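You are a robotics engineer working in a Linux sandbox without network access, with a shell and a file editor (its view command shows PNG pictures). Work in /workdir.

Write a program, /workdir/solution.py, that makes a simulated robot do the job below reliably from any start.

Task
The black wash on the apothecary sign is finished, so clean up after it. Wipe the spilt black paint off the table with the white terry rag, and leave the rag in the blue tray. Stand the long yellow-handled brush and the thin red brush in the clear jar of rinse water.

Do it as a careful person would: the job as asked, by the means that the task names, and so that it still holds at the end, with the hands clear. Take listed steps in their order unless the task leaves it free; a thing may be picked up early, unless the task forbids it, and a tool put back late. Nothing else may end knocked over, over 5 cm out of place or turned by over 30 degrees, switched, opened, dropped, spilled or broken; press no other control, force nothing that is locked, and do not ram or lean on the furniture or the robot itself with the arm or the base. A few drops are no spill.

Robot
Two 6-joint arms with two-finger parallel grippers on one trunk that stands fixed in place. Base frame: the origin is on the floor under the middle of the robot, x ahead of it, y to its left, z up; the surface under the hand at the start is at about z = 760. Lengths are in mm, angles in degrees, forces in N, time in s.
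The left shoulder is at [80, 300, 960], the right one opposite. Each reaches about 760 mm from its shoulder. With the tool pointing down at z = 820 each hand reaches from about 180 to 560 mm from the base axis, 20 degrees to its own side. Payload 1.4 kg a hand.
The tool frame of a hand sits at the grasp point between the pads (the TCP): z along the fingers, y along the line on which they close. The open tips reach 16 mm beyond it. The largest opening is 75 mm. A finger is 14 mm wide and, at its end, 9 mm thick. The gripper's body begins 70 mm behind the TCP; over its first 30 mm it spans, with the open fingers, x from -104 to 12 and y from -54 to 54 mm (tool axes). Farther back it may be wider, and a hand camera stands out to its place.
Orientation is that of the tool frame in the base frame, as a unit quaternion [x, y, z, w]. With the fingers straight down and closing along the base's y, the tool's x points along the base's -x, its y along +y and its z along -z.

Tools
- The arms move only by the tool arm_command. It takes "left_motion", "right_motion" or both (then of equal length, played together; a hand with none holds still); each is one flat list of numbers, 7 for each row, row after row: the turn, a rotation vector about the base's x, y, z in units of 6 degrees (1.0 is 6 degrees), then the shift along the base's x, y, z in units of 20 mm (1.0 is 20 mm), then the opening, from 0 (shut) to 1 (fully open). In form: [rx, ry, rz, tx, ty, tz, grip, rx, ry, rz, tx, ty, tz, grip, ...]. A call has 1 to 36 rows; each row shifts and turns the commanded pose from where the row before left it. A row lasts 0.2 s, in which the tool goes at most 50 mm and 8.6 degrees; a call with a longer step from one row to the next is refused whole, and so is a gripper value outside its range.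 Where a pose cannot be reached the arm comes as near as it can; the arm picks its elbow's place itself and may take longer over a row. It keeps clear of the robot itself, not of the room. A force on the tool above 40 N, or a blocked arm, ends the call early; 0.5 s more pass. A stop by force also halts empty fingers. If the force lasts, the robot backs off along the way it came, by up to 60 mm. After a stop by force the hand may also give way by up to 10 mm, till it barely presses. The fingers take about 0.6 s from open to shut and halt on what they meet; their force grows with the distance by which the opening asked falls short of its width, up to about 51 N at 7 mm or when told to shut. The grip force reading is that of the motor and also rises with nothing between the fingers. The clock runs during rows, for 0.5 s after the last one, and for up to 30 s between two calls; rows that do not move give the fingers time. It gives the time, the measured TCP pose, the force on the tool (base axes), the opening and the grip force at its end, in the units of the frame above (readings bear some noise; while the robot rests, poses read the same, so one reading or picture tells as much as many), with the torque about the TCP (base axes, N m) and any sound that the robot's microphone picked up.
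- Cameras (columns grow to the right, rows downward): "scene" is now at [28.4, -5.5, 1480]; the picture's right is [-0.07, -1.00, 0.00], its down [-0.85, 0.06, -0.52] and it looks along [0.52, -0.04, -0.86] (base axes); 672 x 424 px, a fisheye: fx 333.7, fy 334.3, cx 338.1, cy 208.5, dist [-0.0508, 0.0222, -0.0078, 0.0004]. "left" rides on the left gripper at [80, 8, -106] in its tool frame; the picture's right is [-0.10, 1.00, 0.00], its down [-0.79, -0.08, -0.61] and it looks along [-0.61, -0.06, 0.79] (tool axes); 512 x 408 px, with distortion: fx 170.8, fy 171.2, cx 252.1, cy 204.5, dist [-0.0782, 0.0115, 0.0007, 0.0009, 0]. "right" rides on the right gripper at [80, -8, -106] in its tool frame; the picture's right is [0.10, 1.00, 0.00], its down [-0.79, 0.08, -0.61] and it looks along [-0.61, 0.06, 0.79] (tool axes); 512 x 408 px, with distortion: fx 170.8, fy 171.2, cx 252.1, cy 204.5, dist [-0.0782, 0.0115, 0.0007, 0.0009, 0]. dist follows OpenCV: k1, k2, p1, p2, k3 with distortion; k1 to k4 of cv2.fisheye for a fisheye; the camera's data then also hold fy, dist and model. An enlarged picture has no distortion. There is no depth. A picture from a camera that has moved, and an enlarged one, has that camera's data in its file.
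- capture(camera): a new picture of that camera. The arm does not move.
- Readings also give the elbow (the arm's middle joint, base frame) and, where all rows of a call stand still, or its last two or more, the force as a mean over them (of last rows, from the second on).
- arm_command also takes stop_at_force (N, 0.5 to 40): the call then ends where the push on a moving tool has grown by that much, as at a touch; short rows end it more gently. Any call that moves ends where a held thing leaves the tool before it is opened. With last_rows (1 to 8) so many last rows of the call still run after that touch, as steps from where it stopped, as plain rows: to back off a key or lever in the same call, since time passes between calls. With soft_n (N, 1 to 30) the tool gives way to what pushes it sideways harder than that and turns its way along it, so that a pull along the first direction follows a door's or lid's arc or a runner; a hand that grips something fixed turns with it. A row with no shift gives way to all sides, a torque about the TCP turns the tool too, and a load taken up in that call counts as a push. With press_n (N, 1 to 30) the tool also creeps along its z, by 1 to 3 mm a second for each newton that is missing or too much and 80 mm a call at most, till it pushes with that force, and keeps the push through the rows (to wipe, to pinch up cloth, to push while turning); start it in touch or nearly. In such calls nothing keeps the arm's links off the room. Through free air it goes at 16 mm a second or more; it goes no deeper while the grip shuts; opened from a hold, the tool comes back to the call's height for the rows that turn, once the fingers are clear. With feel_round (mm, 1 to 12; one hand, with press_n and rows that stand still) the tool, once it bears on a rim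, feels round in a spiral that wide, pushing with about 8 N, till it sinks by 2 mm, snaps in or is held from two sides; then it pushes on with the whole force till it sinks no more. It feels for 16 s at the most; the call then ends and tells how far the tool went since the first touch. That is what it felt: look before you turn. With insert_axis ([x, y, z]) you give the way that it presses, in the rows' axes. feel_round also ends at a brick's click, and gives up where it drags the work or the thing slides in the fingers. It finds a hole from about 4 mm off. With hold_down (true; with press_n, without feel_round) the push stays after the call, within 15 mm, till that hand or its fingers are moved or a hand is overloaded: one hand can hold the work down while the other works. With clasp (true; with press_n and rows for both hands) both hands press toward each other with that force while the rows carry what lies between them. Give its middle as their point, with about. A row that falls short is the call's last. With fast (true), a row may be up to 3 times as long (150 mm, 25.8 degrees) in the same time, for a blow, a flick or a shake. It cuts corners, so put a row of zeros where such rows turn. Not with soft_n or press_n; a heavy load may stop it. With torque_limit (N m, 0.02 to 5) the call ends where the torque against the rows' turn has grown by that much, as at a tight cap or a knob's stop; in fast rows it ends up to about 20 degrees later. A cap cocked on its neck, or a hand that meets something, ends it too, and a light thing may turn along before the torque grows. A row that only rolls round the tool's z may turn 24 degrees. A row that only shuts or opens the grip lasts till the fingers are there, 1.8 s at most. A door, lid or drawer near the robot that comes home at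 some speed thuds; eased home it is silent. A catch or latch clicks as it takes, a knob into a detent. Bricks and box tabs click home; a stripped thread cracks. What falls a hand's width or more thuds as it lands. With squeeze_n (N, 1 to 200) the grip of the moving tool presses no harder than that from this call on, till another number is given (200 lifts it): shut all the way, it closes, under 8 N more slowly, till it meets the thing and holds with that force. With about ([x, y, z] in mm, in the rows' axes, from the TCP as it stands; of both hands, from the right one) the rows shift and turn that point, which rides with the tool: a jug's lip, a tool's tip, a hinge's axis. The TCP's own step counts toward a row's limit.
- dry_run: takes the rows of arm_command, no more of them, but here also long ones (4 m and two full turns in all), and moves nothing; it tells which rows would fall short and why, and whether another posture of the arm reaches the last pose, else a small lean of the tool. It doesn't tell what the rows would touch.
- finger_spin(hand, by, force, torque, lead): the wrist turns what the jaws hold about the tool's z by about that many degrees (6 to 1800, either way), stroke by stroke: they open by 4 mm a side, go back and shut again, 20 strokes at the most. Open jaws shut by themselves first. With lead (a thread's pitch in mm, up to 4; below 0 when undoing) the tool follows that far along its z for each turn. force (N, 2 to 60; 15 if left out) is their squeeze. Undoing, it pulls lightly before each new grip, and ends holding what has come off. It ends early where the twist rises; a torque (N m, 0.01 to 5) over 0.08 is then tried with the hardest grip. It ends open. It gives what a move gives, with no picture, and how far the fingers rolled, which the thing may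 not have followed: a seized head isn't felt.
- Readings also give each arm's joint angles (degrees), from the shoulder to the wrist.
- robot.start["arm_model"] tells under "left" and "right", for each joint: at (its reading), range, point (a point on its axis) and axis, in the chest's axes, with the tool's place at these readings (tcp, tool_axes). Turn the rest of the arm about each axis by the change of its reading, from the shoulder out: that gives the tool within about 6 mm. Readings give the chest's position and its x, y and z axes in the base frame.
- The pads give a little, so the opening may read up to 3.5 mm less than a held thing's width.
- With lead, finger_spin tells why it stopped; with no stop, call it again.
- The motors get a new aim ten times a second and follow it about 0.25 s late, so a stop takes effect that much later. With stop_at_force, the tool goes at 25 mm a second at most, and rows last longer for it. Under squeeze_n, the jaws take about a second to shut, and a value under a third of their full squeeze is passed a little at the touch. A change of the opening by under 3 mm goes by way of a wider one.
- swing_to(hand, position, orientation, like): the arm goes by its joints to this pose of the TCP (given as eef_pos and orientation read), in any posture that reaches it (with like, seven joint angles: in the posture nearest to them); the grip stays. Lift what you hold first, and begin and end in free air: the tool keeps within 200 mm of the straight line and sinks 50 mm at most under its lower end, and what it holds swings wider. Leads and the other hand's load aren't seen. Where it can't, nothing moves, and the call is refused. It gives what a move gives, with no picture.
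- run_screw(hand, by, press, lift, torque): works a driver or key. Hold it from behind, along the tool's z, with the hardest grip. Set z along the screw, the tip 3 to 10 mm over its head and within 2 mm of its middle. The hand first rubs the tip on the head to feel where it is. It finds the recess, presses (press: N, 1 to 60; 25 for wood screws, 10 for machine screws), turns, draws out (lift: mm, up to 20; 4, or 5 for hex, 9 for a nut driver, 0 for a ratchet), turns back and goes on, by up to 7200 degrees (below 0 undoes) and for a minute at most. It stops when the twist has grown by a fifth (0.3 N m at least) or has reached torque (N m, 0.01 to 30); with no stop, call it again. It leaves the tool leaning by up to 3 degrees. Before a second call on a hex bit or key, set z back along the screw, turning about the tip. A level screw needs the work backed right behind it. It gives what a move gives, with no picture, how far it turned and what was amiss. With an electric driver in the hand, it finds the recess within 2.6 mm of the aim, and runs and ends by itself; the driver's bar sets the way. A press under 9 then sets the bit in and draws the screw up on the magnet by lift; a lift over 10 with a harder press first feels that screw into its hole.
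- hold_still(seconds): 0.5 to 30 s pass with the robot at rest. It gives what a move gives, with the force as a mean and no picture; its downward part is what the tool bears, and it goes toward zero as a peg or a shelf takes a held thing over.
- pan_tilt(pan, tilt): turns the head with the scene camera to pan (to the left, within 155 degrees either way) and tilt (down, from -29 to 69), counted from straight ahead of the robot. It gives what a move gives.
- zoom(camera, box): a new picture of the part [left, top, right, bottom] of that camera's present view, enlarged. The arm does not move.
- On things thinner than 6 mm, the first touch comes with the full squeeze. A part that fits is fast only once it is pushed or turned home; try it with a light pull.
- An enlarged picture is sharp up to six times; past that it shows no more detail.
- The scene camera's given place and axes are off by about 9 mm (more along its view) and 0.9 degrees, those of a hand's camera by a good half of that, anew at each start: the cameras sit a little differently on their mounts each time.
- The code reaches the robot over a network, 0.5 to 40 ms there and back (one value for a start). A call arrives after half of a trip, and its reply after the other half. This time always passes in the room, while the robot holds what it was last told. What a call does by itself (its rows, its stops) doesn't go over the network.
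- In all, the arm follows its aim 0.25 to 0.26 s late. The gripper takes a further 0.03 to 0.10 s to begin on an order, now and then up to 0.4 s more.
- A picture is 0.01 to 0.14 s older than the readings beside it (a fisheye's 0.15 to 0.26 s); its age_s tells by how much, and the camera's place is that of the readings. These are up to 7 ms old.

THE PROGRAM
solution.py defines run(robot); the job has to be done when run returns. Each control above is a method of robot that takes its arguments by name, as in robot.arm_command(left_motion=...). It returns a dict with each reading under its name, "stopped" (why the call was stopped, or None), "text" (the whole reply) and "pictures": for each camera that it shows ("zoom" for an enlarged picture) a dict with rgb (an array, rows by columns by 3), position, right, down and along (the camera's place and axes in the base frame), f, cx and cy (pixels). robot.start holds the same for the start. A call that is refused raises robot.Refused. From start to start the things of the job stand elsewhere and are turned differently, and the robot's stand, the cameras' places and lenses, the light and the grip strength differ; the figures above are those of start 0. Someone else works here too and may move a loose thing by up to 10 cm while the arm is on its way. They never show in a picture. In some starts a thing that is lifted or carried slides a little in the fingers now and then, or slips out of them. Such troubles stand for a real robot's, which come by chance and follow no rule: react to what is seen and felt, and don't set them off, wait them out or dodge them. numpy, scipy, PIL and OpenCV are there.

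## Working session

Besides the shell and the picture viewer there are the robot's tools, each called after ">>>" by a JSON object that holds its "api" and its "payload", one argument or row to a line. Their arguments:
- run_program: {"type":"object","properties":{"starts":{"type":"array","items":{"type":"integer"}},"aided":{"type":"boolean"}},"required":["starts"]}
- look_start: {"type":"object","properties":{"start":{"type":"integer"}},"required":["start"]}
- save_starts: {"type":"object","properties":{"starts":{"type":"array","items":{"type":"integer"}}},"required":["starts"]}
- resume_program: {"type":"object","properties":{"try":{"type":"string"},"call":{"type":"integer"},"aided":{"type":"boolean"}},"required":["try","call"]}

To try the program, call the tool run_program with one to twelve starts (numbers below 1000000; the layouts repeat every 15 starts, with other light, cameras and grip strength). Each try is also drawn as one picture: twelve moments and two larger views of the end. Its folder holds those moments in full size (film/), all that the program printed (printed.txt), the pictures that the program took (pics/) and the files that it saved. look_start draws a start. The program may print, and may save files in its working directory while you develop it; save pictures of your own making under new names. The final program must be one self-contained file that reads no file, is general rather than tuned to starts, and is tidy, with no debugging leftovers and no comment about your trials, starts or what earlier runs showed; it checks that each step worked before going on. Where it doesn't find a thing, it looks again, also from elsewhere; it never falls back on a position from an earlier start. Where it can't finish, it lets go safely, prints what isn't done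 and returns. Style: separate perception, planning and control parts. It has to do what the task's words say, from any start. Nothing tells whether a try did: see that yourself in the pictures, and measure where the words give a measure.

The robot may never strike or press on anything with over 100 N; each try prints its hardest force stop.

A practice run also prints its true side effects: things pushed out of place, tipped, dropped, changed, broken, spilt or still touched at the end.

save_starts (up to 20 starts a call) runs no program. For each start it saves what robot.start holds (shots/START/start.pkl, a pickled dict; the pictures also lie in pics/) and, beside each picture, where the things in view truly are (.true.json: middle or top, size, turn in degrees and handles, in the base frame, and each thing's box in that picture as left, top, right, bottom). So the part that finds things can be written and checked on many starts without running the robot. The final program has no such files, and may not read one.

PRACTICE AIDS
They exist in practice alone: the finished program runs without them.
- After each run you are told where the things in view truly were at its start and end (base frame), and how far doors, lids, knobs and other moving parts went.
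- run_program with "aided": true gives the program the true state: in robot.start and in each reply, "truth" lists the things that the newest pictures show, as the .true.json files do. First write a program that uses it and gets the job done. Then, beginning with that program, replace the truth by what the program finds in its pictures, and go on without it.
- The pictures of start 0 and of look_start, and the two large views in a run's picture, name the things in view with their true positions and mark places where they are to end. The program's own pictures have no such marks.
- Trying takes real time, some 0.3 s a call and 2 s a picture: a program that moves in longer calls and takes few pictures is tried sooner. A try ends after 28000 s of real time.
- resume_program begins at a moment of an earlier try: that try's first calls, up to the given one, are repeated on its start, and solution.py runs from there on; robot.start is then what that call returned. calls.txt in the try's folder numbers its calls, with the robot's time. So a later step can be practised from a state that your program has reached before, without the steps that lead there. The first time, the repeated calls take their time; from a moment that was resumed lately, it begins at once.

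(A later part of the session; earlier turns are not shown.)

```bash
cd /workdir && cat parts/p2a_pictures.py parts/p2c_checks.py; cat dbg/log.py; cat brief.sh
```

```text
# ======================================================================================
# Perception: pictures, and flat charts of them, in colours relative to the bare table
# ======================================================================================

def ramp(value, low, high):
    """0 at low, 1 at high, straight in between."""
    return np.clip((value - low) / (high - low), 0, 1)


def blur(image, sigma):
    return cv2.GaussianBlur(np.asarray(image, np.float32), (0, 0), sigma)


def disc(radius):
    n = 2 * int(round(radius)) + 1
    return cv2.getStructuringElement(cv2.MORPH_ELLIPSE, (n, n))


class Camera:
    """A camera's place and lens."""

    def __init__(self, data):
        self.eye = np.array(data["position"], float)
        self.axes = np.array([data["right"], data["down"], data["along"]], float)
        self.focal = np.array([data["f"], data.get("fy", data["f"])], float)
        self.centre = np.array([data["cx"], data["cy"]], float)
        self.fisheye = data.get("model") == "fisheye"
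        self.dist = np.array(data.get("dist", np.zeros(5)), float)
        self.size = np.array(data["rgb"].shape[1::-1])

    def depth(self, points):
        return (points - self.eye) @ self.axes[2]

    def project(self, points):
        local = (points - self.eye) @ self.axes.T
        xy = local[..., :2] / np.maximum(local[..., 2:], 1e-3)
        r2 = np.maximum(dot(xy, xy), 1e-12)[..., None]
        if self.fisheye:
            angle = np.arctan(np.sqrt(r2))
            xy = xy * angle * np.polyval(np.r_[self.dist[::-1], 1], angle ** 2) / np.sqrt(r2)
        elif self.dist.any():
            k1, k2, p1, p2, k3 = self.dist
            r2, (x, y) = np.minimum(r2, 9.0), np.moveaxis(np.clip(xy, -3, 3), -1, 0)
            skew = np.stack([2 * p1 * x * y + 2 * p2 * x * x, 2 * p2 * x * y + 2 * p1 * y * y], -1) + r2 * [p2, p1]
            xy = xy * np.polyval([k3, k2, k1, 1], r2) + skew
        return np.clip(xy * self.focal + self.centre, -5000, 5000)


class Picture(Camera):
    """A picture as shade, redness and blueness against the bare table (all logarithmic).

    seen is False where the robot hides the view; hide() and hide_balls() mark such parts.
    """

    def __init__(self, data):
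        super().__init__(data)
        self.rgb = data["rgb"]
        self.seen = np.ones(self.rgb.shape[:2], np.uint8)
        self.colour = None

    def hide(self, corners, border):
        outline = cv2.convexHull(self.project(corners).astype(np.int32))
        cv2.fillConvexPoly(self.seen, outline, 0)
        cv2.polylines(self.seen, [outline], True, 0, 2 * border)

    def hide_balls(self, centres, radii):
        for centre, radius in zip(centres, radii):
            if self.depth(centre) > 2 * radius:
                side = unit(np.cross(centre - self.eye, self.axes[1]))
                ring = heading(np.arange(0, 360, 30.0))[:, :2] @ [side, np.cross(side, unit(centre - self.eye))]
                self.hide(centre + radius * ring, 1)

    def table_colour(self):
        """The bare table's colour at each pixel: a smooth surface through the plain, cool grey parts."""
        height, width = self.seen.shape
        small = cv2.resize(self.rgb, (width // 6, height // 6), interpolation=cv2.INTER_AREA)
        log = np.log(small.astype(np.float32) + 4)
        rough = cv2.morphologyEx(log[..., 1], cv2.MORPH_GRADIENT, disc(1))
        seen = cv2.resize(self.seen, log.shape[1::-1], interpolation=cv2.INTER_NEAREST) > 0
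        red, blue = log[..., 0] - log[..., 1], log[..., 2] - log[..., 1]
        plain = seen & (rough < 0.06) & (small[..., 1] > 60) & (small[..., 1] < 250) & (np.abs(red + 0.04) < 0.14)
        plain &= (blue - red > -0.05) & (blue - red < 0.4)
        if plain.sum() < 40:
            return np.full(self.rgb.shape, 150.0, np.float32)
        v, u = np.meshgrid(*[np.linspace(-1, 1, n) for n in plain.shape], indexing="ij")
        terms = np.stack([np.ones_like(u), u, v, u * u, u * v, v * v, u ** 3, u * u * v, u * v * v, v ** 3], -1)
        stiffness = np.diag([0, 2, 2, 3, 3, 3, 6, 6, 6, 6]) * 1e-3
        A, values = terms[plain], log[plain]
        weights = np.zeros((A.shape[1], 3))
        weights[0] = np.median(values, axis=0)
        for tolerance in (3.0, 2.0, 1.5, 1.0, 1.0, 1.0):
            off = values - A @ weights
            miss = (off[:, 1] / 0.07) ** 2 + ((off[:, 2] - off[:, 0]) / 0.025) ** 2
            w = 1 / (1 + miss / tolerance ** 2) ** 2
            w /= w.sum()
            weights = np.linalg.solve(A.T @ (A * w[:, None]) + stiffness, A.T @ (values * w[:, None]))
        return np.exp(cv2.resize((terms @ weights).astype(np.float32), (width, height))) - 4

    def relative_colour(self):
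        if self.colour is None:
            log = np.log((self.rgb.astype(np.float32) / self.table_colour() + 0.1) / 1.1)
            self.colour = np.stack([log.mean(-1), log[..., 0] - log[..., 1], log[..., 2] - log[..., 1]], -1)
        return self.colour

    def sample(self, points):
        """Colour and visibility on a grid of points in space."""
        uv = self.project(points).astype(np.float32)
        colour = cv2.remap(self.relative_colour(), uv, None, cv2.INTER_LINEAR, borderMode=cv2.BORDER_REPLICATE)
        return colour, (cv2.remap(self.seen, uv, None, cv2.INTER_NEAREST) > 0) & (self.depth(points) > 1)


class Chart:
    """What the pictures show of a rectangle in space; rows run along the first axis, columns along the second."""

    def __init__(self, pictures, middle, half, step, axes=((1, 0, 0), (0, 1, 0))):
        self.pictures, self.step, self.axes = pictures, step, np.array(axes, float)
        half = np.broadcast_to(np.asarray(half, float), 2)
        self.corner = np.asarray(middle, float) - half @ self.axes
        self.points = self.place(np.moveaxis(np.indices((2 * half / step).astype(int) + 1), 0, -1))
        colour, self.seen = np.zeros(self.points.shape, np.float32), np.zeros(self.points.shape[:2], bool)
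        for picture in pictures:
            values, seen = picture.sample(self.points)
            colour[seen & ~self.seen] = values[seen & ~self.seen]
            self.seen |= seen
        self.shade, self.red, self.blue = (np.ascontiguousarray(colour[..., i]) for i in range(3))
        self.warmth = self.red - self.blue

    def place(self, cells):
        return self.corner + (np.asarray(cells) * self.step) @ self.axes

    def cell(self, points):
        return (points - self.corner) @ self.axes.T / self.step

    def read(self, image, points):
        cells = np.moveaxis(self.cell(points), -1, 0)
        return ndimage.map_coordinates(np.asarray(image, np.float32), cells, order=1, mode="nearest")

    def near(self, points, mm):
        marked = np.zeros(self.seen.shape, bool)
        cells = np.round(self.cell(np.reshape(points, (-1, 3)))).astype(int)
        marked[tuple(cells[((cells >= 0) & (cells < marked.shape)).all(1)].T)] = True
        return marked.any() & (ndimage.distance_transform_edt(~marked) * self.step <= mm)

    def smooth(self, image, mm):
        return blur(image, mm / self.step)

    def morph(self, image, operation, mm):
        return cv2.morphologyEx(np.asarray(image, np.float32), operation, disc(mm / self.step))

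    def patches(self, mask, least_area):
        """The mask's connected parts that cover at least so many square millimetres."""
        labels, count = ndimage.label(mask)
        areas = np.bincount(labels.ravel(), minlength=count + 1) * self.step ** 2
        return [labels == i for i in range(1, count + 1) if areas[i] >= least_area]

    def bare(self):
        """Where the table shows, lit or in soft shadow."""
        shade, warmth, red = (self.smooth(c, 1.5) for c in (self.shade, self.warmth, self.red))
        return self.seen & (shade > -0.42) & (shade < 0.2) & (np.abs(warmth) < 0.085) & (np.abs(red) < 0.07)


# ======================================================================================
# Perception: checking on things whose place is roughly known
# ======================================================================================

def outline(table, name):
    """Points whose hull covers a thing that the table is known to bear."""
    ring = heading(np.arange(0, 360, 30.0))
    if name == "jar":
        return table.jar + np.concatenate([JAR_RADIUS * ring, JAR_RIM_RADIUS * ring + JAR_HEIGHT * UP])
    if name == "tray":
        along, across = TRAY_HALF[:, None] * [table.tray.axis, np.cross(UP, table.tray.axis)]
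        return table.tray.middle + [a * along + b * across + h * UP for a, b, h in product((-1, 1), (-1, 1), (0, 25))]
    if name == "rag":
        return table.rag.points
    return brush_points(name, table.lying[name])


def has_moved(before, after, points):
    """Whether two pictures from one place differ where the points lie; False where the robot hides them."""
    region = np.zeros(before.seen.shape, np.uint8)
    cv2.fillConvexPoly(region, cv2.convexHull(before.project(points).astype(np.int32)), 1)
    region = (cv2.dilate(region, disc(3)) & cv2.erode(before.seen & after.seen, disc(3))) > 0
    logs = [np.log(picture.rgb.astype(np.float32) + 12) for picture in (before, after)]
    old, new = (np.clip(blur(log, 0.8) - blur(log, 2.5), -0.1, 0.1)[region] for log in logs)
    return np.sum((old - new) ** 2) > 0.5 * (np.sum(old ** 2) + np.sum(new ** 2)) + 2e-4 * old.size + 0.1


def find_handle(picture, brush, expected, place):
    """A point well on the lying brush's handle near the place, and its direction, in a hand camera's picture."""
    chart = Chart([picture], place, 130, 1.0)
    paint = brush.handle(chart) * chart.seen * chart.near(brush_points(brush, expected)[2:], 42)
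    thin = paint - chart.morph(paint, cv2.MORPH_OPEN, 11)
    along = np.arange(-125, 126)
    for middle, way in strongest_lines(chart, thin, 130, 2):
        way = way * np.sign(dot(way, expected.pointing))
        nearest = middle + dot(place - middle, way) * way
        line = nearest + along[:, None] * way
        painted = chart.read(thin, line) > 0.4
        if dot(way, expected.pointing) > 0.94 and painted.sum() > 35:
            stretch = along[painted | (chart.read(chart.seen, line) < 0.9)]
            slide = np.clip(0, stretch.min() + 18, stretch.max() - 18)
            return (nearest + slide * way, way) if abs(slide) < 25 else None
    return None


def find_tray_below(picture, expected):
    """The tray in a hand camera's picture, where the fingers and the rag may cut it in two."""
    chart = Chart([picture], expected.middle + TRAY_HEIGHT * UP, 170, 1.5)
    blue = tray_blue(chart) & (beyond_walls(expected, chart.points) < 55)
    return best_tray(chart, [np.any(chart.patches(chart.morph(blue, cv2.MORPH_OPEN, 2) > 0, 600), axis=0)])


def find_carried_brush(picture, brush, held, pose):
    """The brush in the tool frame as the picture shows it, given how it was thought to be held."""
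    expected = in_base_frame(held, pose)
    across = unit(np.cross(expected.pointing, expected.tip - picture.eye))
    middle = expected.tip - 0.45 * brush.length * expected.pointing
    chart = Chart([picture], middle, (0.5 * brush.length + 60, 130), 1.0, (expected.pointing, across))
    seen = find_stick(chart, brush, scales=np.arange(0.6, 1.41, 0.025), least=0.8, pointing=expected.pointing)
    if seen is None:
        return None
    from_tip = np.array([[0.3], [0.7]]) * brush.length
    rays = unit(seen.tip - seen.scale * from_tip * seen.pointing - picture.eye)
    hold = dot(held.tip, held.pointing)

    def varied(change):
        pointing = Rotation.from_rotvec(np.radians(change[:3])).apply(held.pointing)
        tip = held.tip - hold * held.pointing + change[3:6] + (hold + change[6]) * pointing
        return Stick(tip, pointing, 1.0, seen.match)

    # One view leaves the depth open: a brush most likely pivots about the closing line or slides lengthwise.
    def misfit(change):
        stick = in_base_frame(varied(change), pose)
        off_ray = np.cross(stick.tip - from_tip * stick.pointing - picture.eye, rays)
        return np.r_[off_ray.ravel() / 2.0, change / [3, 9, 3, 9, 9, 9, 12]]

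    fit = least_squares(misfit, np.zeros(7))
    return varied(fit.x) if fit.cost < 25 else None


def find_standing_brush(picture, brush, jar):
    """The brush with its tip on the jar's floor and its shaft on the rim, if it is seen so."""
    colour = namedtuple("Colour", "shade red blue")(*np.moveaxis(picture.relative_colour(), -1, 0))
    pixels_per_mm = picture.focal[0] / max(picture.depth(jar), 100.0)
    marks = blur(brush.handle(colour), 1.5 * pixels_per_mm)
    in_front = blur(sum(other.handle(colour) for other in BRUSHES if other is not brush), pixels_per_mm) > 0.5
    visible = (picture.seen & (~in_front | (marks > 0.3))).astype(np.uint8)
    x, y, bearing = combinations(np.arange(-48, 49, 6), np.arange(-48, 49, 6), np.arange(0, 360, 4))
    inside = np.hypot(x, y) < 50
    feet = jar + np.c_[x, y, np.full(len(x), JAR_FLOOR)][inside]
    pointing = unit(feet - jar - JAR_HEIGHT * UP - (JAR_RIM_RADIUS - 6) * heading(bearing[inside]))
    from_tip = np.arange(40, brush.length + 45, 4.0)
    expected = sum(((from_tip > a) & (from_tip < b)) for a, b, _, _ in brush.bands).astype(float)
    uv = picture.project(feet[:, None] - from_tip[:, None] * pointing[:, None]).astype(np.float32)
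    seen = cv2.remap(visible, uv, None, cv2.INTER_NEAREST)
    found = cv2.remap(marks, uv, None, cv2.INTER_LINEAR) * seen
    match = found @ expected / np.sqrt((seen @ expected + 1e-6) * np.sum(found ** 2, 1) + 1e-6)
    match *= ramp(found @ expected / expected.sum(), 0.05, 0.4) ** 0.25
    i = np.argmax(match)
    return Stick(feet[i], pointing[i], 1.0, match[i]) if match[i] > 0.75 else None


def find_residue(picture, spill):
    """The parts on and round the spill that aren't seen to be clean table; None if there are none."""
    chart = Chart([picture], spill.middle, 130, 1.0)
    shade = chart.smooth(chart.shade, 1.5)
    darkness = chart.smooth(chart.morph(shade, cv2.MORPH_CLOSE, 36), 6) - shade
    grey = (np.abs(chart.smooth(chart.warmth, 1.5)) < 0.1) & chart.seen
    smears = (darkness > 0.06) & grey & chart.near(spill.points, 14)
    stains = chart.patches(smears | (~chart.bare() & chart.near(spill.points, 2)), 25)
    return as_patch(chart, np.any(stains, axis=0)) if stains else None


def is_in_tray(rag, tray, leeway):
    """Whether the rag lies well inside the tray's walls."""
    if rag is None or tray is None:
        return False
    return max(beyond_walls(tray, rag.middle) + 32, np.percentile(beyond_walls(tray, rag.points), 92) - 3) < leeway



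# ---- development logging ----
import time as _time, pickle as _pickle, traceback as _tb
np.set_printoptions(precision=1, suppress=True, linewidth=200)
_LOG = open('log.txt', 'w')
def _log(*a):
    print(*a, file=_LOG); _LOG.flush()
_NAMES = ('terry rag', 'flat paint brush', 'detail brush', 'water jar', 'sorting tray')
class _Spy:
    def __init__(s, robot):
        s._r = robot; s.start = robot.start; s.Refused = robot.Refused; s.n = 0; s.last = {}; s.clock = 0
    def __getattr__(s, name):
        f = getattr(s._r, name)
        def call(**k):
            r = f(**k); s.n += 1; s.clock = r.get('clock', s.clock)
            if name in ('capture', 'zoom'):
                _log(f'  #{s.n} {name} {k}')
            if r.get('stopped'): _log(f'  #{s.n} STOPPED', r['stopped'])
            for l in r['text'].split('\n'):
                if not l.startswith(('left', 'right', 'chest', 'head', 'clock')) and name == 'arm_command' and l.strip(): _log('     text:', l[:200])
            for t in r.get('truth', []) or []:
                if t['name'] in _NAMES and 'centre' in t:
                    d = {k: t[k] for k in t if k in ('centre', 'yaw', 'tilt', 'foot_top_z', 'corners', 'top_z')}
                    if s.last.get(t['name']) != d: _log('     truth', t['name'], d)
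                    s.last[t['name']] = d
            s.reply = r
            return r
        return call
def _short(v):
    if isinstance(v, Move):
        if v.hand is None or not np.isfinite(v.cost): return 'NO_MOVE'
        return f'Move({v.hand} cost {v.cost:.2f} p {v.pose.p} q {inverse(v.hand, v.pose)})'
    if isinstance(v, Patch): return f'Patch({v.middle} az {azimuth(v.axis):.0f} n {len(v.points)})'
    if isinstance(v, Stick): return f'Stick(tip {v.tip} dir {v.pointing * 100} az {azimuth(v.pointing):.0f} scale {v.scale} match {v.match:.2f})'
    if isinstance(v, Brush): return v.name
    if isinstance(v, Pose): return f'Pose({v.p})'
    if isinstance(v, Places): return f'Places({len(v.tips)})'
    if isinstance(v, (Picture, Table, Chart, Job, Eyes)): return '.'
    if isinstance(v, Arm): return v.hand
    if isinstance(v, np.ndarray): return str(v) if v.size < 8 else f'array{v.shape}'
    if isinstance(v, (list, tuple)): return '[' + ', '.join(_short(x) for x in v[:4]) + ']'
    return str(v)[:80]
_DEPTH = [0]
def _wrap(f, name):
    def g(*a, **k):
        _DEPTH[0] += 1
        try: r = f(*a, **k)
        finally: _DEPTH[0] -= 1
        if _DEPTH[0] == 0: _log('   ', name, *[_short(x) for x in a if isinstance(x, (Brush, Stick))], '->', _short(r))
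        return r
    return g
for _n in list(globals()):
    if (_n.startswith(('find_', 'plan_', 'fit_')) or _n in ('has_moved', 'jar_guesses', 'resting_places')) and _n not in ('plan_withdrawal',): globals()[_n] = _wrap(globals()[_n], _n)
def _wrap_arm(name):
    f = getattr(Arm, name)
    def g(s, *a, **k):
        try: return_value = f(s, *a, **k)
        finally:
            r = getattr(s.robot, 'reply', {})
            _log(f'  #{s.robot.n} t={s.robot.clock:.0f} {s.hand} {name} at {s.pose.p} tipz {(s.pose.p + 16 * s.pose.R[:, 2])[2]:.1f} lag {s.pose.p - s.aim.p} {rotation_vector(s.pose.R @ s.aim.R.T)} w {s.width} F {r.get(s.hand + "_force")}')
        return return_value
    setattr(Arm, name, g)
for _n in ('glide', 'travel', 'lower', 'grip', 'let_go'): _wrap_arm(_n)
def _wrap_job(name, Job):
    f = getattr(Job, name)
    def g(s, *a, **k):
        _log('==', name, *[_short(x) for x in a])
        try: return f(s, *a, **k)
        except Setback as e:
            _log('!! setback in', name, e); raise
    setattr(Job, name, g)
for _c in (Job, Lookout):
    for _n in [n for n in vars(_c) if not n.startswith('_') and callable(getattr(_c, n)) and n not in ('is_stowed', 'is_standing', 'busy_arm', 'approach', 'clear_view', 'take_stock', 'require', 'expect_unmoved', 'other_views')]: _wrap_job(_n, _c)
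_run = run
def run(robot):
    spy = _Spy(robot)
    try: _run(spy)
    except Exception: _log(_tb.format_exc()); raise
    print('clock', spy.clock, 'calls', spy.n)
#!/bin/bash
# brief log: steps, plans, contacts, setbacks
for d in "$@"; do echo "### $d"; grep -E '^==|^!!|STOPPED|lower|grip|let_go|has_moved -> True|find_(resid|carried|standing|rag_at)|plan_(pinch|brush|stow|lay)|Error|Traceback' $d/log.txt | grep -vE '^== (locate_jar|step_aside|look_at|hold_over|put_in)|NO_MOVE|rag_at_tray -> None' | sed -E 's/ F \[.*//; s/Stick\(tip [^>]*->/->/; s/ +/ /g' | cut -c1-170; done
```

```bash
cd /workdir && cat parts/p2b_finders.py
```

```text
# ======================================================================================
# Perception: finding the things of the job
# ======================================================================================

Tray = namedtuple("Tray", "middle axis")
Patch = namedtuple("Patch", "middle axis points")
# tip is the end of the bristles, and pointing the way from the handle toward it.
Stick = namedtuple("Stick", "tip pointing scale match")
# room is the distance to the nearest clutter, and inland that to the table's edge.
Ground = namedtuple("Ground", "chart room inland")

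# The jar's rim, neck and ribs: heights, radius, the play that the camera's own error calls for, and weight.
JAR_RINGS = [((129,), JAR_RIM_RADIUS, 1, 2), ((118,), JAR_RIM_RADIUS, 1, 1),
             ((68, 82, 96), JAR_RADIUS, 5, 1), ((14, 27, 40, 54), JAR_RADIUS, 9, 1)]
JAR_SCALES = np.arange(0.95, 1.055, 0.01)


def yellow_paint(chart):
    return ramp(chart.red, 0.04, 0.14) * ramp(-chart.blue, 0.1, 0.3) * ramp(chart.red, 0.5, 0.36)


def red_paint(chart):
    return ramp(chart.red + 0.8 * np.minimum(chart.blue, 0), 0.12, 0.4)


def red_paint_or_bristles(chart):
    return ramp(chart.red, 0.08, 0.35) * ramp(chart.red + 0.8 * np.minimum(chart.blue, 0), -0.05, 0.05)


@dataclass(eq=False)
class Brush:
    name: str
    length: float
    lying_height: float
    bands: list  # the coloured stretches: from and to in mm from the tip, and their widths there
    handle: callable  # how much a colour is that of the handle
    marks: callable  # how much it is that of any band
    holds: tuple  # distances from the tip at which to hold it, the best first
    tilts: tuple  # how far the fingers may tip toward the bristles
    side_tilt: float  # how far they may tip across the brush
    drops: tuple  # heights over the jar's floor at which to let go
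    release: float  # the opening that lets it go there

    def __str__(self):
        return self.name


YELLOW_BRUSH = Brush("yellow brush", 330.0, 7.0, [(78, 161, 13, 12), (186, 300, 11.5, 7)], yellow_paint, yellow_paint,
                     (175, 160, 195, 215, 135), (-36, -24, -12, 0, 12, 24, 36), 16.0, (0, 12), 34.0)
RED_BRUSH = Brush("red brush", 180.0, 3.0, [(1, 15, 6, 6), (49, 180, 6, 6)], red_paint, red_paint_or_bristles,
                  (145, 130, 100), (-30, -20, -10, 0, 10, 20, 30), 10.0, (5, 20), 22.0)
BRUSHES = (YELLOW_BRUSH, RED_BRUSH)


def brush_points(brush, stick):
    """Points along the brush, from its tip to the end of its handle."""
    return stick.tip - np.arange(0, brush.length + 1, 15.0)[:, None] * stick.pointing


def in_tool_frame(stick, pose):
    return stick._replace(tip=(stick.tip - pose.p) @ pose.R, pointing=stick.pointing @ pose.R)


def in_base_frame(held, pose):
    return held._replace(tip=pose.p + pose.R @ held.tip, pointing=pose.R @ held.pointing)


def as_patch(chart, mask):
    points = chart.points[mask]
    middle = points.mean(0)
    return Patch(middle, np.linalg.svd(points - middle, full_matrices=False)[2][0], points)


def table_top(chart):
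    """The part of the chart that the table covers, with all that lies on it."""
    parts = chart.patches(chart.morph(chart.bare(), cv2.MORPH_OPEN, 6) > 0, 2000)
    top = np.zeros(chart.seen.shape, np.uint8)
    if parts:
        cv2.fillConvexPoly(top, cv2.convexHull(cv2.findNonZero(max(parts, key=np.sum).astype(np.uint8))), 1)
    return top > 0


def behind_jar(chart, jar, border):
    """The part of a level chart that is seen through the jar."""
    mask = np.zeros(chart.seen.shape, bool)
    if jar is not None:
        eye = chart.pictures[0].eye
        for height in np.linspace(0, JAR_HEIGHT, 8):
            spread = (eye[2] - chart.corner[2]) / (eye[2] - TABLE_Z - height)
            middle = eye + (jar + height * UP - eye) * spread
            mask |= np.linalg.norm(chart.points - middle, axis=-1) < JAR_RADIUS * spread + border
    return mask


def map_ground(pictures, middle, half, jar, flat):
    """Where the table is, and where it is cluttered; flat are points on things known to be low."""
    chart = Chart(pictures, on_table(middle), half, 3.0)
    clutter = ~chart.bare() & ~behind_jar(chart, jar, 3) & ~chart.near(flat, 15)
    clutter = chart.morph(chart.morph(clutter, cv2.MORPH_OPEN, 9), cv2.MORPH_CLOSE, 9) > 0
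    return Ground(chart, *(ndimage.distance_transform_edt(mask) * chart.step for mask in (~clutter, table_top(chart))))


def tray_blue(chart):
    return chart.seen & (chart.smooth(chart.warmth, 1.0) < -0.16) & (chart.red < -0.06) & (chart.blue > 0)


def best_tray(chart, masks):
    """The tray that one of the masks outlines best; None if none is of its size."""
    best, least = None, 30.0
    for mask in filter(np.any, masks):
        corners = chart.place(cv2.boxPoints(cv2.minAreaRect(np.argwhere(mask).astype(np.float32))))
        sides = sorted((corners[1] - corners[0], corners[2] - corners[1]), key=np.linalg.norm, reverse=True)
        misfit = np.abs(np.linalg.norm(sides, axis=1) - 2 * TRAY_HALF - 5).sum()
        if misfit < least:
            best, least = Tray(on_table(corners.mean(0)), unit(sides[0])), misfit
    return best


def find_tray(pictures, middle, half):
    """The blue patch with the tray's outline."""
    chart = Chart(pictures, on_table(middle, TRAY_HEIGHT / 2), half, 1.5)
    return best_tray(chart, chart.patches(chart.morph(tray_blue(chart), cv2.MORPH_CLOSE, 4) > 0, 3000))


def jar_guesses(pictures, middle, half):
    """Places, the likeliest first, where the table bears a disc with the murky tint of the rinse water."""
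    chart = Chart(pictures, on_table(middle, 20), half, 3.0)
    warmth, shade = chart.smooth(chart.warmth, 3), chart.smooth(chart.shade, 3)
    murky = ramp(warmth, 0.03, 0.07) * ramp(warmth, 0.25, 0.17) * ramp(-shade, 0.2, 0.35) * ramp(-shade, 0.9, 0.7)
    kernel = disc(48 / chart.step).astype(np.float32)
    share = cv2.filter2D((murky * table_top(chart) * chart.seen).astype(np.float32), -1, kernel / kernel.sum())
    share = chart.smooth(share, 6)
    guesses = []
    while len(guesses) < 3 and share.max() > 0.3:
        guesses.append(on_table(chart.points[share == share.max()][0]))
        share[np.linalg.norm(chart.points[..., :2] - guesses[-1][:2], axis=-1) < 90] = 0
    return guesses


def fit_jar(picture, guess, reach=36):
    """The middle of the jar's foot, from its rim and ribs in a close picture; None if they don't stand out."""
    colour = picture.relative_colour()
    pixels_per_mm = picture.focal[0] / picture.depth(guess + 0.5 * JAR_HEIGHT * UP)
    tint = 3 * (colour[..., 1] - colour[..., 2]) + 0.6 * colour[..., 0]
    ridges = np.clip(blur(tint, 0.9 * pixels_per_mm) - blur(tint, 2.6 * pixels_per_mm), -0.05, 0.05) * picture.seen
    offsets = (np.moveaxis(np.indices((2 * reach + 121,) * 2), 0, -1) - reach - 60) @ np.eye(3)[:2]
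    from_middle = np.linalg.norm(offsets[reach:-reach, reach:-reach], axis=-1)
    scores = np.zeros((len(JAR_SCALES), 2 * reach + 1, 2 * reach + 1))
    for heights, radius, play, weight in JAR_RINGS:
        uv = [picture.project(guess + offsets + h * UP).astype(np.float32) for h in heights]
        plane = np.mean([cv2.remap(ridges, at, None, cv2.INTER_LINEAR) for at in uv], axis=0)
        for score, scale in zip(scores, JAR_SCALES):
            ring = ramp(np.abs(from_middle - scale * radius), 1, 0).astype(np.float32)
            score += weight * ndimage.maximum_filter(cv2.matchTemplate(plane, ring / ring.sum(), cv2.TM_CCORR), play)
    if scores.max() < max(scores.mean() + 6.2 * scores.std(), 0.06):
        return None
    return guess + offsets[60:-60, 60:-60][scores.max(0) == scores.max()][0]


def find_spill(pictures, middle, half, jar):
    """The even, dark grey patch with a sharp edge that has the bare table round it."""
    chart = Chart(pictures, on_table(middle), half, 1.5)
    shade, red, blue = (chart.smooth(c, 1.5) for c in (chart.shade, chart.red, chart.blue))
    grey = (shade < -0.42) & (shade > -0.85) & (np.abs(red) < 0.05) & (np.abs(blue + 0.03) < 0.055)
    grey &= chart.seen & table_top(chart) & ~behind_jar(chart, jar, -4)
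    best, most = None, 0.0
    for mask in chart.patches(chart.morph(grey, cv2.MORPH_OPEN, 4) > 0, 300):
        away = ndimage.distance_transform_edt(~mask) * chart.step
        round_it = (away > 4) & (away < 10) & chart.seen
        light = np.mean(shade[round_it] > np.median(shade[mask]) + 0.33) if round_it.any() else 0
        score = light * np.mean(chart.bare()[round_it]) * min(mask.sum() * chart.step ** 2, 2500) if light > 0.45 else 0
        if score > most:
            best, most = as_patch(chart, mask), score
    return best


def white_cloth(chart, jar):
    """Where the chart is as light and warm as the rag, and where it is as red as the rag's stain."""
    shade, red, blue = (chart.smooth(c, 1.5) for c in (chart.shade, chart.red, chart.blue))
    warmth = red - blue
    white = (shade + 1.5 * warmth > 0.13) | ((warmth > 0.045) & (shade > -0.35) & ~behind_jar(chart, jar, 4))
    white &= (np.abs(warmth - 0.06) < 0.1) & (red > -0.02) & chart.seen
    return white, chart.morph(chart.seen & (red > 0.12) & (blue > -0.02), cv2.MORPH_OPEN, 6) > 0


def find_rag(pictures, middle, half, jar, left_at=None, first_ground=None):
    """The white patch with the crimson stain.

    Where the stain is folded away, a plain patch will do that lies near where the hand left the rag, on
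    ground that was free at first.
    """
    chart = Chart(pictures, on_table(middle, 10), half, 1.5)
    white, stain = white_cloth(chart, jar)
    crimson = stain & (chart.smooth(chart.red, 1.5) > 0.4) & (chart.smooth(chart.blue, 1.5) > 0.02)
    solid = ndimage.binary_fill_holes(chart.morph(white | stain, cv2.MORPH_CLOSE, 2) > 0)
    best, least = None, 220.0
    for core in chart.patches(ndimage.distance_transform_edt(solid) * chart.step > 17, 100):
        mask = solid & (ndimage.distance_transform_edt(~core) * chart.step < 24)
        if not 2000 < mask.sum() * chart.step ** 2 < 26000 or np.mean(white[mask]) < 0.5:
            continue
        patch, doubt = as_patch(chart, mask), np.inf
        if np.sum(mask & crimson) * chart.step ** 2 > 60:
            doubt = -np.sum(mask & crimson)
        elif left_at is not None and np.mean(first_ground.chart.read(first_ground.room, patch.points) > 0) > 0.4:
            doubt = np.linalg.norm(patch.middle[:2] - left_at[:2])
        if doubt < least:
            best, least = patch._replace(middle=on_table(patch.middle)), doubt
    return best


def beyond_walls(tray, points):
    """How far the points lie outside the tray's walls, seen from above; below zero inside."""
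    axes = np.array([tray.axis, np.cross(UP, tray.axis)])
    return (np.abs((points - tray.middle) @ axes.T) - TRAY_HALF).max(-1)


def find_rag_at_tray(pictures, tray, jar):
    """The patch that hides the tray's blue, with any white cloth that hangs out from it."""
    chart = Chart(pictures, tray.middle + 20 * UP, 230, 1.5)
    beyond = beyond_walls(tray, chart.points)
    covered = chart.seen & (beyond < -4) & (chart.smooth(chart.warmth, 1.5) > -0.08) & ~behind_jar(chart, jar, 4)
    cloth = chart.morph(covered | np.any(white_cloth(chart, jar), axis=0), cv2.MORPH_CLOSE, 3)
    for mask in chart.patches(chart.morph(cloth, cv2.MORPH_OPEN, 8) > 0, 2000):
        if np.sum(mask & covered) * chart.step ** 2 > 1200:
            patch = as_patch(chart, mask)
            return patch._replace(middle=on_table(patch.middle))
    return None


def strongest_lines(chart, weight, length, count):
    """The middles and directions of the straight stretches that gather most of the weight."""
    points, weights = chart.points[weight > 0.2], weight[weight > 0.2]
    lines = []
    while len(lines) < count and len(points) > 20:
        flat, best = (points - chart.corner) @ chart.axes.T, (0,)
        for angle in np.arange(0, 180, 2.0):
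            cells = (flat @ turn(UP, angle)[:2, :2] / 3).astype(int)
            low = cells.min(0)
            votes = np.zeros(cells.max(0) - low + 1, np.float32)
            np.add.at(votes, tuple((cells - low).T), weights)
            votes = cv2.boxFilter(votes, -1, (3, int(length / 3)), normalize=False, borderType=cv2.BORDER_CONSTANT)
            if votes.max() > best[0]:
                best = (votes.max(), angle, (np.unravel_index(np.argmax(votes), votes.shape) + low + 0.5) * 3)
        middle = chart.corner + (turn(UP, best[1])[:2, :2] @ best[2]) @ chart.axes
        way = heading(best[1])[:2] @ chart.axes
        for _ in range(3):
            inside = segment_distance(points, middle - 0.6 * length * way, middle + 0.6 * length * way) < 9
            middle = np.average(points[inside], axis=0, weights=weights[inside])
            way = np.linalg.svd((points[inside] - middle) * np.sqrt(weights[inside, None]), full_matrices=False)[2][0]
        lines.append((middle, way))
        points, weights = points[~inside], weights[~inside]
    return lines


def match_bands(chart, brush, middle, way, scales, pointing):
    """Slide the brush's bands along a line to where they fit best; both ways round unless the pointing is known."""
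    strip = Chart(chart.pictures, middle, (1.2 * brush.length, 15), 1.0, (way, np.cross(np.cross(*chart.axes), way)))
    marks = brush.marks(strip)
    width = np.maximum(marks[:, 7:24].sum(1) - 17 * np.minimum(marks[:, :4].mean(1), marks[:, -4:].mean(1)), 0)
    seen = strip.seen[:, 11:20].all(1)
    width = np.minimum(width, 1.3 * max(band[2] for band in brush.bands))[seen]
    along = dot(strip.points[:, 15] - middle, way)[seen]
    best = Stick(middle, way, 1.0, 0.0)
    for sign, scale in product((1, -1) if pointing is None else [np.sign(dot(way, pointing))], scales):
        tips = np.arange(0, 1.05 * scale * brush.length)
        from_tip = (tips[:, None] - sign * along) / scale
        expected = sum(ramp(from_tip, a - 1.5, a + 1.5) * ramp(from_tip, b + 1.5, b - 1.5)
                       * np.interp(from_tip, (a, b), (wide, narrow)) for a, b, wide, narrow in brush.bands)
        near = (from_tip > -40) & (from_tip < brush.length + 50)
        match = expected @ width / np.sqrt((expected ** 2).sum(1) * (near @ width ** 2) + 1e-6)
        match *= ramp((expected > 1).sum(1), 15, 45) * ramp(expected @ width / ((expected ** 2).sum(1) + 1e-6), 0.1, 0.3)
        match -= 0.02 * abs(scale - 1)
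        if match.max() > best.match:
            best = Stick(middle + sign * tips[np.argmax(match)] * way, sign * way, scale, match.max())
    return best


def find_stick(chart, brush, allowed=True, scales=(1.0,), least=0.85, pointing=None):
    """The brush as it appears on the chart."""
    paint = brush.handle(chart) * chart.seen
    thin = (paint - chart.morph(paint, cv2.MORPH_OPEN, 10)) * allowed
    length = brush.bands[-1][1] - max(brush.bands[0][0], 49)
    sticks = [match_bands(chart, brush, *line, scales, pointing) for line in strongest_lines(chart, thin, length, 3)]
    best = max(sticks, key=lambda stick: stick.match, default=None)
    return best if best is not None and best.match > least else None


def find_lying_brush(pictures, middle, half, brush, jar):
    """The brush on the table; one that seems to lie right through the jar is rather standing in it."""
    chart = Chart(pictures, on_table(middle, brush.lying_height), half, 1.5)
    stick = find_stick(chart, brush, table_top(chart), (0.96, 0.98, 1.0, 1.02, 1.04))
    if stick and jar is not None and segment_distance(jar, *brush_points(brush, stick)[[0, -1]]) < JAR_RADIUS - 15:
        return None
    return stick
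```

```bash
cd /workdir && ./brief.sh runs/020_start28 | head -80; grep -n "STOPPED" -B6 -A6 runs/020_start28/log.txt | cut -c1-220 | head -80
```

```text
### runs/020_start28
== work
== recover
== look_into_jar . [yellow brush, red brush]
== survey
== look_into_jar . [yellow brush, red brush]
== wipe
== take_rag
 plan_pinch -> Move(left cost 0.45 p [642.7 54.3 778.3] q [-25.4 72.1 42.8 27.3 14.1 -17.5])
 plan_pinch -> Move(right cost 2.46 p [618.4 51.8 777.5] q [ 34.4 78.7 31.9 26.8 -12. 12.7])
 #23 t=31 left lower at [649.1 51.4 784.7] tipz 772.8 lag [ 7.4 -6.2 18.4] [-1.5 -2.3 -0.1] w 65.9
 #24 t=37 left grip at [649.9 51.4 785.2] tipz 773.3 lag [ 8.2 -6.2 18.9] [-1.5 -2.3 -0.1] w 7.8
 #34 t=50 left lower at [492.3 -76.4 790.8] tipz 777.4 lag [ 4.7 -4.4 19.2] [-1.3 -1.4 0.5] w 7.6
 find_residue -> None
== stow_rag
 plan_stow -> Move(left cost 1.75 p [ 318. -168.3 806.5] q [-63.6 58.6 56.9 47.4 18.5 -45.8])
== aligned_with_tray left Move(left cost 1.75 p [ 318. -168.3 806.5] q [-63.6 58.6 56.9 47.4 18.5 -45.8])
 #75 t=119 left lower at [ 316.2 -204.9 831.2] tipz 816.7 lag [ 7.1 37.6 7.7] [-1.7 -0.5 -0.6] w 8.1
 #76 t=121 left let_go at [ 316.1 -204.2 825.1] tipz 810.6 lag [ 7. 38.3 1.6] [-1.3 -0.3 -0.5] w 47.7
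== survey
== look_into_jar . [yellow brush, red brush]
 find_rag_at_tray -> Patch([ 328.6 -171.7 760. ] az 128 n 2988)
 plan_brush yellow brush -> [Move(right cost 0.23 p [ 566.2 -401.8 775.7] q [-19.9 63.2 58.1 56.8 11.9 99.1]), None]
== take_brush yellow brush Move(right cost 0.23 p [ 566.2 -401.8 775.7] q [-19.9 63.2 58.1 56.8 11.9 99.1])
 #90 t=142 right lower at [ 591.9 -415.9 789.5] tipz 773.8 lag [-0.3 -2.8 7.8] [-0.6 -0.3 -0.2] w 33.5
 #92 t=144 right lower at [ 592.4 -416.2 783.7] tipz 768.1 lag [-0.3 -3.6 16. ] [-0.5 -0.3 -0.1] w 33.3
 #94 t=146 right grip at [ 596.5 -418. 782. ] tipz 766.4 lag [ 3.8 -5.4 8.3] [-0.6 -1.2 -0.3] w 8.5
 #95 STOPPED stopped in row 8 (right hand): the force on the tool passed its limit at 40 N (the readings are from after the stop); the commanded pose is now the measured 
!! setback in take_brush stopped in row 8 (right hand): the force on the tool passed its limit at 40 N (the readings are from after the stop); the commanded pose is now t
!! setback in put_in_jar stopped in row 8 (right hand): the force on the tool passed its limit at 40 N (the readings are from after the stop); the commanded pose is now t
== recover
== look_into_jar . [yellow brush, red brush]
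== survey
 #100 STOPPED stopped in row 6 (right hand): the force on the tool passed its limit at 40 N (the readings are from after the stop); the commanded pose is now the measured
!! setback in step_aside stopped in row 6 (right hand): the force on the tool passed its limit at 40 N (the readings are from after the stop); the commanded pose is now t
!! setback in survey stopped in row 6 (right hand): the force on the tool passed its limit at 40 N (the readings are from after the stop); the commanded pose is now the m
== recover
== look_into_jar . [yellow brush, red brush]
== survey
== look_into_jar . [yellow brush, red brush]
 find_rag_at_tray -> Patch([ 328.6 -171.7 760. ] az 128 n 2981)
== stand_brush right
 find_carried_brush yellow brush -> Stick(tip [188.8 18.2 52.4] dir [99. 3. 13.6] az 2 scale 1.0 match 0.99)
 find_carried_brush yellow brush -> Stick(tip [190.4 20. 56.1] dir [99. 3.1 14. ] az 2 scale 1.0 match 0.99)
 #123 t=174 right lower at [ 480.5 -319.5 956.8] tipz 953.1 lag [2.2 1.3 4.7] [-0.6 0.1 0.5] w 8.4
 #124 t=176 right let_go at [ 480.4 -319.4 956.8] tipz 953.1 lag [2.1 1.4 4.7] [-0.6 0.1 0.6] w 34.2
== survey
== look_into_jar . [yellow brush, red brush]
 find_standing_brush yellow brush -> Stick(tip [ 428. -285. 765.] dir [-57.9 2. -81.5] az 178 scale 1.0 match 0.99)
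 find_rag_at_tray -> Patch([ 328.6 -171.6 760. ] az 128 n 2992)
 plan_brush red brush -> [Move(left cost 0.08 p [467.3 55.4 775.8] q [-29.6 56. 67.8 50.2 8. -53.1]), None]
== take_brush red brush Move(left cost 0.08 p [467.3 55.4 775.8] q [-29.6 56. 67.8 50.2 8. -53.1])
 #138 t=200 left lower at [481.8 24.7 778.6] tipz 762.8 lag [ 4.7 0.6 10.8] [ 0.2 -0.2 0.4] w 33.8
 #140 t=203 left grip at [483.4 22.1 778.7] tipz 763.0 lag [ 6.3 -2. 4.9] [-0.6 -0.9 0.3] w 3.2
== stand_brush left
 find_carried_brush red brush -> Stick(tip [164.4 8.4 -37. ] dir [ 97.8 2.4 -20.9] az 1 scale 1.0 match 0.97)
 find_carried_brush red brush -> Stick(tip [178.7 26.6 -28.2] dir [ 98.6 10.9 -12.7] az 6 scale 1.0 match 0.90)
 #154 t=221 left lower at [ 497.8 -284.8 935. ] tipz 938.1 lag [1.9 3.5 1.3] [0.1 0.5 0.4] w 3.2
 #155 t=223 left let_go at [ 498.5 -284.1 935.1] tipz 938.2 lag [2.6 4.2 1.4] [0.2 0.6 0.5] w 22.3
== survey
== look_into_jar . [yellow brush, red brush]
 find_standing_brush yellow brush -> Stick(tip [ 434. -273. 765.] dir [-55. 10. -82.9] az 170 scale 1.0 match 0.99)
 find_standing_brush red brush -> Stick(tip [ 440. -291. 765.] dir [-51.9 5.8 -85.3] az 174 scale 1.0 match 0.95)
 find_rag_at_tray -> Patch([ 328.6 -171.7 760. ] az 128 n 2990)
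197-    find_handle yellow brush Stick(tip [ 661.1 -229.4  767. ] dir [48.2 87.6  0. ] az 61 scale 0.98 match 0.97) -> [[ 591.9 -415.4  767. ], [0.5 0.9 0. ]]
198-  #88 t=140 right glide at [ 593.3 -419.2  805.4] tipz 789.8 lag [ 1.4 -3.8  9.7] [-0.5 -0.9 -0.1] w 33.5 F [-13.0, 3.8, 0.9]
199-  #90 t=142 right lower at [ 591.9 -415.9  789.5] tipz 773.8 lag [-0.3 -2.8  7.8] [-0.6 -0.3 -0.2] w 33.5 F [-6.6, 2.6, 1.2]
200-  #92 t=144 right lower at [ 592.4 -416.2  783.7] tipz 768.1 lag [-0.3 -3.6 16. ] [-0.5 -0.3 -0.1] w 33.3 F [-12.5, 4.7, 3.8]
201-     truth flat paint brush {'centre': [595.0, -399.0, 768.0], 'yaw': 64.0, 'tilt': 19, 'foot_top_z': [755.0, 781.0]}
202-  #94 t=146 right grip at [ 596.5 -418.   782. ] tipz 766.4 lag [ 3.8 -5.4  8.3] [-0.6 -1.2 -0.3] w 8.5 F [5.8, -3.8, 2.1]
203:  #95 STOPPED stopped in row 8 (right hand): the force on the tool passed its limit at 40 N (the readings are from after the stop); the commanded pose is now the measured one
204-     text: stops so far: 1, the hardest at 40 N
205-     text: stopped in row 8 (right hand): the force on the tool passed its limit at 40 N (the readings are from after the stop); the commanded pose is now the measured one
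206-     truth flat paint brush {'centre': [588.0, -401.0, 768.0], 'yaw': 64.0, 'tilt': 18, 'foot_top_z': [755.0, 781.0]}
207-  #95 t=148 right glide at [ 596.1 -425.7  784.1] tipz 768.5 lag [0. 0. 0.] [0. 0. 0.] w 8.4 F [-8.3, 3.8, 3.3]
208-!! setback in take_brush stopped in row 8 (right hand): the force on the tool passed its limit at 40 N (the readings are from after the stop); the commanded pose is now the measured one
209-!! setback in put_in_jar stopped in row 8 (right hand): the force on the tool passed its limit at 40 N (the readings are from after the stop); the commanded pose is now the measured one
--
217-    fit_jar -> [ 476. -291.  760.]
218-== look_into_jar . [yellow brush, red brush]
219-== survey
220-== step_aside right [[ 476. -291.  760.], [470.  20. 760.]] 80
221-    plan_wait -> [-21.   65.4  19.7  77.1  12.3  96.6]
222-    plan_route -> array(2, 6)
223:  #100 STOPPED stopped in row 6 (right hand): the force on the tool passed its limit at 40 N (the readings are from after the stop); the commanded pose is now the measured one
224-     text: stops so far: 2, the hardest at 40 N
225-     text: stopped in row 6 (right hand): the force on the tool passed its limit at 40 N (the readings are from after the stop); the commanded pose is now the measured one
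226-     truth flat paint brush {'centre': [611.0, -410.0, 843.0], 'yaw': 64.0, 'tilt': 27, 'foot_top_z': [828.0, 858.0]}
227-  #100 t=152 right travel at [ 612.3 -429.6  856.3] tipz 840.9 lag [0. 0. 0.] [0. 0. 0.] w 8.4 F [-0.1, 0.2, 0.5]
228-!! setback in step_aside stopped in row 6 (right hand): the force on the tool passed its limit at 40 N (the readings are from after the stop); the commanded pose is now the measured one
229-!! setback in survey stopped in row 6 (right hand): the force on the tool passed its limit at 40 N (the readings are from after the stop); the commanded pose is now the measured one
```

```bash
cd /workdir && sed -n 185,260p runs/020_start28/log.txt | cut -c1-230; ls runs/020_start28 runs/020_start28/pics | head -80; sed -n 85,102p runs/020_start28/calls.txt | cut -c1-300
```

```text
    find_lying_brush yellow brush -> Stick(tip [ 661.1 -229.4  767. ] dir [48.2 87.6  0. ] az 61 scale 0.98 match 0.97)
    find_lying_brush red brush -> Stick(tip [336.6  -2.6 763. ] dir [-91.4 -40.5  -0. ] az -156 scale 1.0 match 1.00)
== put_in_jar yellow brush
    plan_brush yellow brush Stick(tip [ 661.1 -229.4  767. ] dir [48.2 87.6  0. ] az 61 scale 0.98 match 0.97) -> [Move(right cost 0.23 p [ 566.2 -401.8  775.7] q [-19.9  63.2  58.1  56.8  11.9  99.1]), None]
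== take_brush yellow brush Move(right cost 0.23 p [ 566.2 -401.8  775.7] q [-19.9  63.2  58.1  56.8  11.9  99.1])
    plan_route -> array(2, 6)
     truth sorting tray {'centre': [323.0, -186.0, 772.0], 'yaw': 90.0, 'tilt': 0, 'foot_top_z': [760.0, 785.0]}
  #85 t=138 right travel at [ 561.5 -414.4  834.6] tipz 818.9 lag [ 0.8 -2.5  5.2] [-0.7 -0.4  0. ] w 33.5 F [-8.0, 2.6, 0.5]
  #86 capture {'camera': 'scene'}
    has_moved -> False
    has_moved -> False
  #87 capture {'camera': 'right'}
    find_handle yellow brush Stick(tip [ 661.1 -229.4  767. ] dir [48.2 87.6  0. ] az 61 scale 0.98 match 0.97) -> [[ 591.9 -415.4  767. ], [0.5 0.9 0. ]]
  #88 t=140 right glide at [ 593.3 -419.2  805.4] tipz 789.8 lag [ 1.4 -3.8  9.7] [-0.5 -0.9 -0.1] w 33.5 F [-13.0, 3.8, 0.9]
  #90 t=142 right lower at [ 591.9 -415.9  789.5] tipz 773.8 lag [-0.3 -2.8  7.8] [-0.6 -0.3 -0.2] w 33.5 F [-6.6, 2.6, 1.2]
  #92 t=144 right lower at [ 592.4 -416.2  783.7] tipz 768.1 lag [-0.3 -3.6 16. ] [-0.5 -0.3 -0.1] w 33.3 F [-12.5, 4.7, 3.8]
     truth flat paint brush {'centre': [595.0, -399.0, 768.0], 'yaw': 64.0, 'tilt': 19, 'foot_top_z': [755.0, 781.0]}
  #94 t=146 right grip at [ 596.5 -418.   782. ] tipz 766.4 lag [ 3.8 -5.4  8.3] [-0.6 -1.2 -0.3] w 8.5 F [5.8, -3.8, 2.1]
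  #95 STOPPED stopped in row 8 (right hand): the force on the tool passed its limit at 40 N (the readings are from after the stop); the commanded pose is now the measured one
     text: stops so far: 1, the hardest at 40 N
     text: stopped in row 8 (right hand): the force on the tool passed its limit at 40 N (the readings are from after the stop); the commanded pose is now the measured one
     truth flat paint brush {'centre': [588.0, -401.0, 768.0], 'yaw': 64.0, 'tilt': 18, 'foot_top_z': [755.0, 781.0]}
  #95 t=148 right glide at [ 596.1 -425.7  784.1] tipz 768.5 lag [0. 0. 0.] [0. 0. 0.] w 8.4 F [-8.3, 3.8, 3.3]
!! setback in take_brush stopped in row 8 (right hand): the force on the tool passed its limit at 40 N (the readings are from after the stop); the commanded pose is now the measured one
!! setback in put_in_jar stopped in row 8 (right hand): the force on the tool passed its limit at 40 N (the readings are from after the stop); the commanded pose is now the measured one
== recover
  #96 capture {'camera': 'scene'}
  #97 zoom {'camera': 'scene', 'box': [102, 91, 366, 355]}
  #98 zoom {'camera': 'scene', 'box': [309, 91, 573, 355]}
== locate_jar [., .]
    jar_guesses -> [[ 480. -264.  760.]]
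  #99 zoom {'camera': 'scene', 'box': [389, 138, 499, 248]}
    fit_jar -> [ 476. -291.  760.]
== look_into_jar . [yellow brush, red brush]
== survey
== step_aside right [[ 476. -291.  760.], [470.  20. 760.]] 80
    plan_wait -> [-21.   65.4  19.7  77.1  12.3  96.6]
    plan_route -> array(2, 6)
  #100 STOPPED stopped in row 6 (right hand): the force on the tool passed its limit at 40 N (the readings are from after the stop); the commanded pose is now the measured one
     text: stops so far: 2, the hardest at 40 N
     text: stopped in row 6 (right hand): the force on the tool passed its limit at 40 N (the readings are from after the stop); the commanded pose is now the measured one
     truth flat paint brush {'centre': [611.0, -410.0, 843.0], 'yaw': 64.0, 'tilt': 27, 'foot_top_z': [828.0, 858.0]}
  #100 t=152 right travel at [ 612.3 -429.6  856.3] tipz 840.9 lag [0. 0. 0.] [0. 0. 0.] w 8.4 F [-0.1, 0.2, 0.5]
!! setback in step_aside stopped in row 6 (right hand): the force on the tool passed its limit at 40 N (the readings are from after the stop); the commanded pose is now the measured one
!! setback in survey stopped in row 6 (right hand): the force on the tool passed its limit at 40 N (the readings are from after the stop); the commanded pose is now the measured one
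== recover
  #101 capture {'camera': 'scene'}
  #102 zoom {'camera': 'scene', 'box': [102, 91, 366, 355]}
  #103 zoom {'camera': 'scene', 'box': [309, 91, 573, 355]}
     truth flat paint brush {'centre': [611.0, -410.0, 842.0], 'yaw': 64.0, 'tilt': 27, 'foot_top_z': [827.0, 857.0]}
== locate_jar [., .]
    jar_guesses -> [[ 477. -291.  760.], [ 684. -282.  760.]]
  #104 zoom {'camera': 'scene', 'box': [400, 139, 509, 249]}
     truth flat paint brush {'centre': [611.0, -410.0, 836.0], 'yaw': 64.0, 'tilt': 26, 'foot_top_z': [821.0, 851.0]}
    fit_jar -> [ 476. -291.  760.]
== look_into_jar . [yellow brush, red brush]
== survey
== step_aside right [[ 476. -291.  760.], [470.  20. 760.]] 80
    plan_wait -> [-21.   63.   25.1  74.4  12.2  96.6]
    plan_route -> array(2, 6)
     text: stops so far: 2, the hardest at 40 N
     truth flat paint brush {'centre': [621.0, -413.0, 903.0], 'yaw': 64.0, 'tilt': 33, 'foot_top_z': [885.0, 920.0]}
  #105 t=154 right travel at [ 622.  -432.9  924.5] tipz 909.6 lag [ 0.9 -1.  -8.2] [0.3 0.2 0. ] w 8.4 F [11.3, -4.8, 0.7]
  #106 capture {'camera': 'scene'}
     truth flat paint brush {'centre': [621.0, -413.0, 901.0], 'yaw': 64.0, 'tilt': 32, 'foot_top_z': [884.0, 919.0]}
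  #107 zoom {'camera': 'scene', 'box': [102, 91, 366, 355]}
     truth flat paint brush {'centre': [620.0, -413.0, 900.0], 'yaw': 64.0, 'tilt': 32, 'foot_top_z': [883.0, 918.0]}
  #108 zoom {'camera': 'scene', 'box': [309, 91, 573, 355]}
== locate_jar [., .]
    jar_guesses -> [[ 477. -291.  760.], [ 690. -285.  760.], [ 735. -207.  760.]]
  #109 zoom {'camera': 'scene', 'box': [400, 139, 509, 249]}
    fit_jar -> [ 476. -291.  760.]
== look_into_jar . [yellow brush, red brush]
    find_tray -> [[ 319.5 -168.8  760. ], [0. 1. 0.]]
    find_rag_at_tray -> Patch([ 328.6 -171.7  760. ] az 128 n 2981)
    find_lying_brush red brush -> Stick(tip [336.9  -2.5 763. ] dir [-91.4 -40.5  -0. ] az -156 scale 1.0 match 1.00)
runs/020_start28:
calls.txt
film
film.png
log.txt
pics
printed.txt
solution.py

runs/020_start28/pics:
000_left.json
000_left.png
000_right.json
000_right.png
000_scene.json
000_scene.png
006_scene.json
006_scene.png
007_zoom.json
007_zoom.png
008_zoom.json
008_zoom.png
009_zoom.json
009_zoom.png
013_scene.json
013_scene.png
014_zoom.json
014_zoom.png
015_zoom.json
015_zoom.png
016_zoom.json
016_zoom.png
019_scene.json
019_scene.png
033_scene.json
033_scene.png
080_zoom.json
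080_zoom.png
083_scene.json
083_scene.png
084_left.json
084_left.png
100_scene.json
100_scene.png
101_zoom.json
101_zoom.png
102_zoom.json
102_zoom.png
103_zoom.json
103_zoom.png
105_scene.json
105_scene.png
106_right.json
106_right.png
116_scene.json
116_scene.png
117_zoom.json
117_zoom.png
118_zoom.json
118_zoom.png
119_zoom.json
119_zoom.png
121_scene.json
121_scene.png
122_zoom.json
122_zoom.png
123_zoom.json
123_zoom.png
124_zoom.json
124_zoom.png
126_scene.json
126_scene.png
127_zoom.json
127_zoom.png
128_zoom.json
128_zoom.png
129_zoom.json
129_zoom.png
132_zoom.json
132_zoom.png
85 138.3 s arm_command
86 138.4 s capture
87 138.5 s capture
88 140.2 s arm_command
89 141.1 s arm_command
90 141.9 s arm_command
91 142.6 s arm_command
92 143.5 s arm_command
93 144.2 s arm_command
94 146.0 s arm_command
95 148.5 s arm_command
96 148.6 s capture
97 148.7 s zoom
98 148.7 s zoom
99 149.0 s zoom
100 151.6 s arm_command
101 151.7 s capture
102 151.7 s zoom
```

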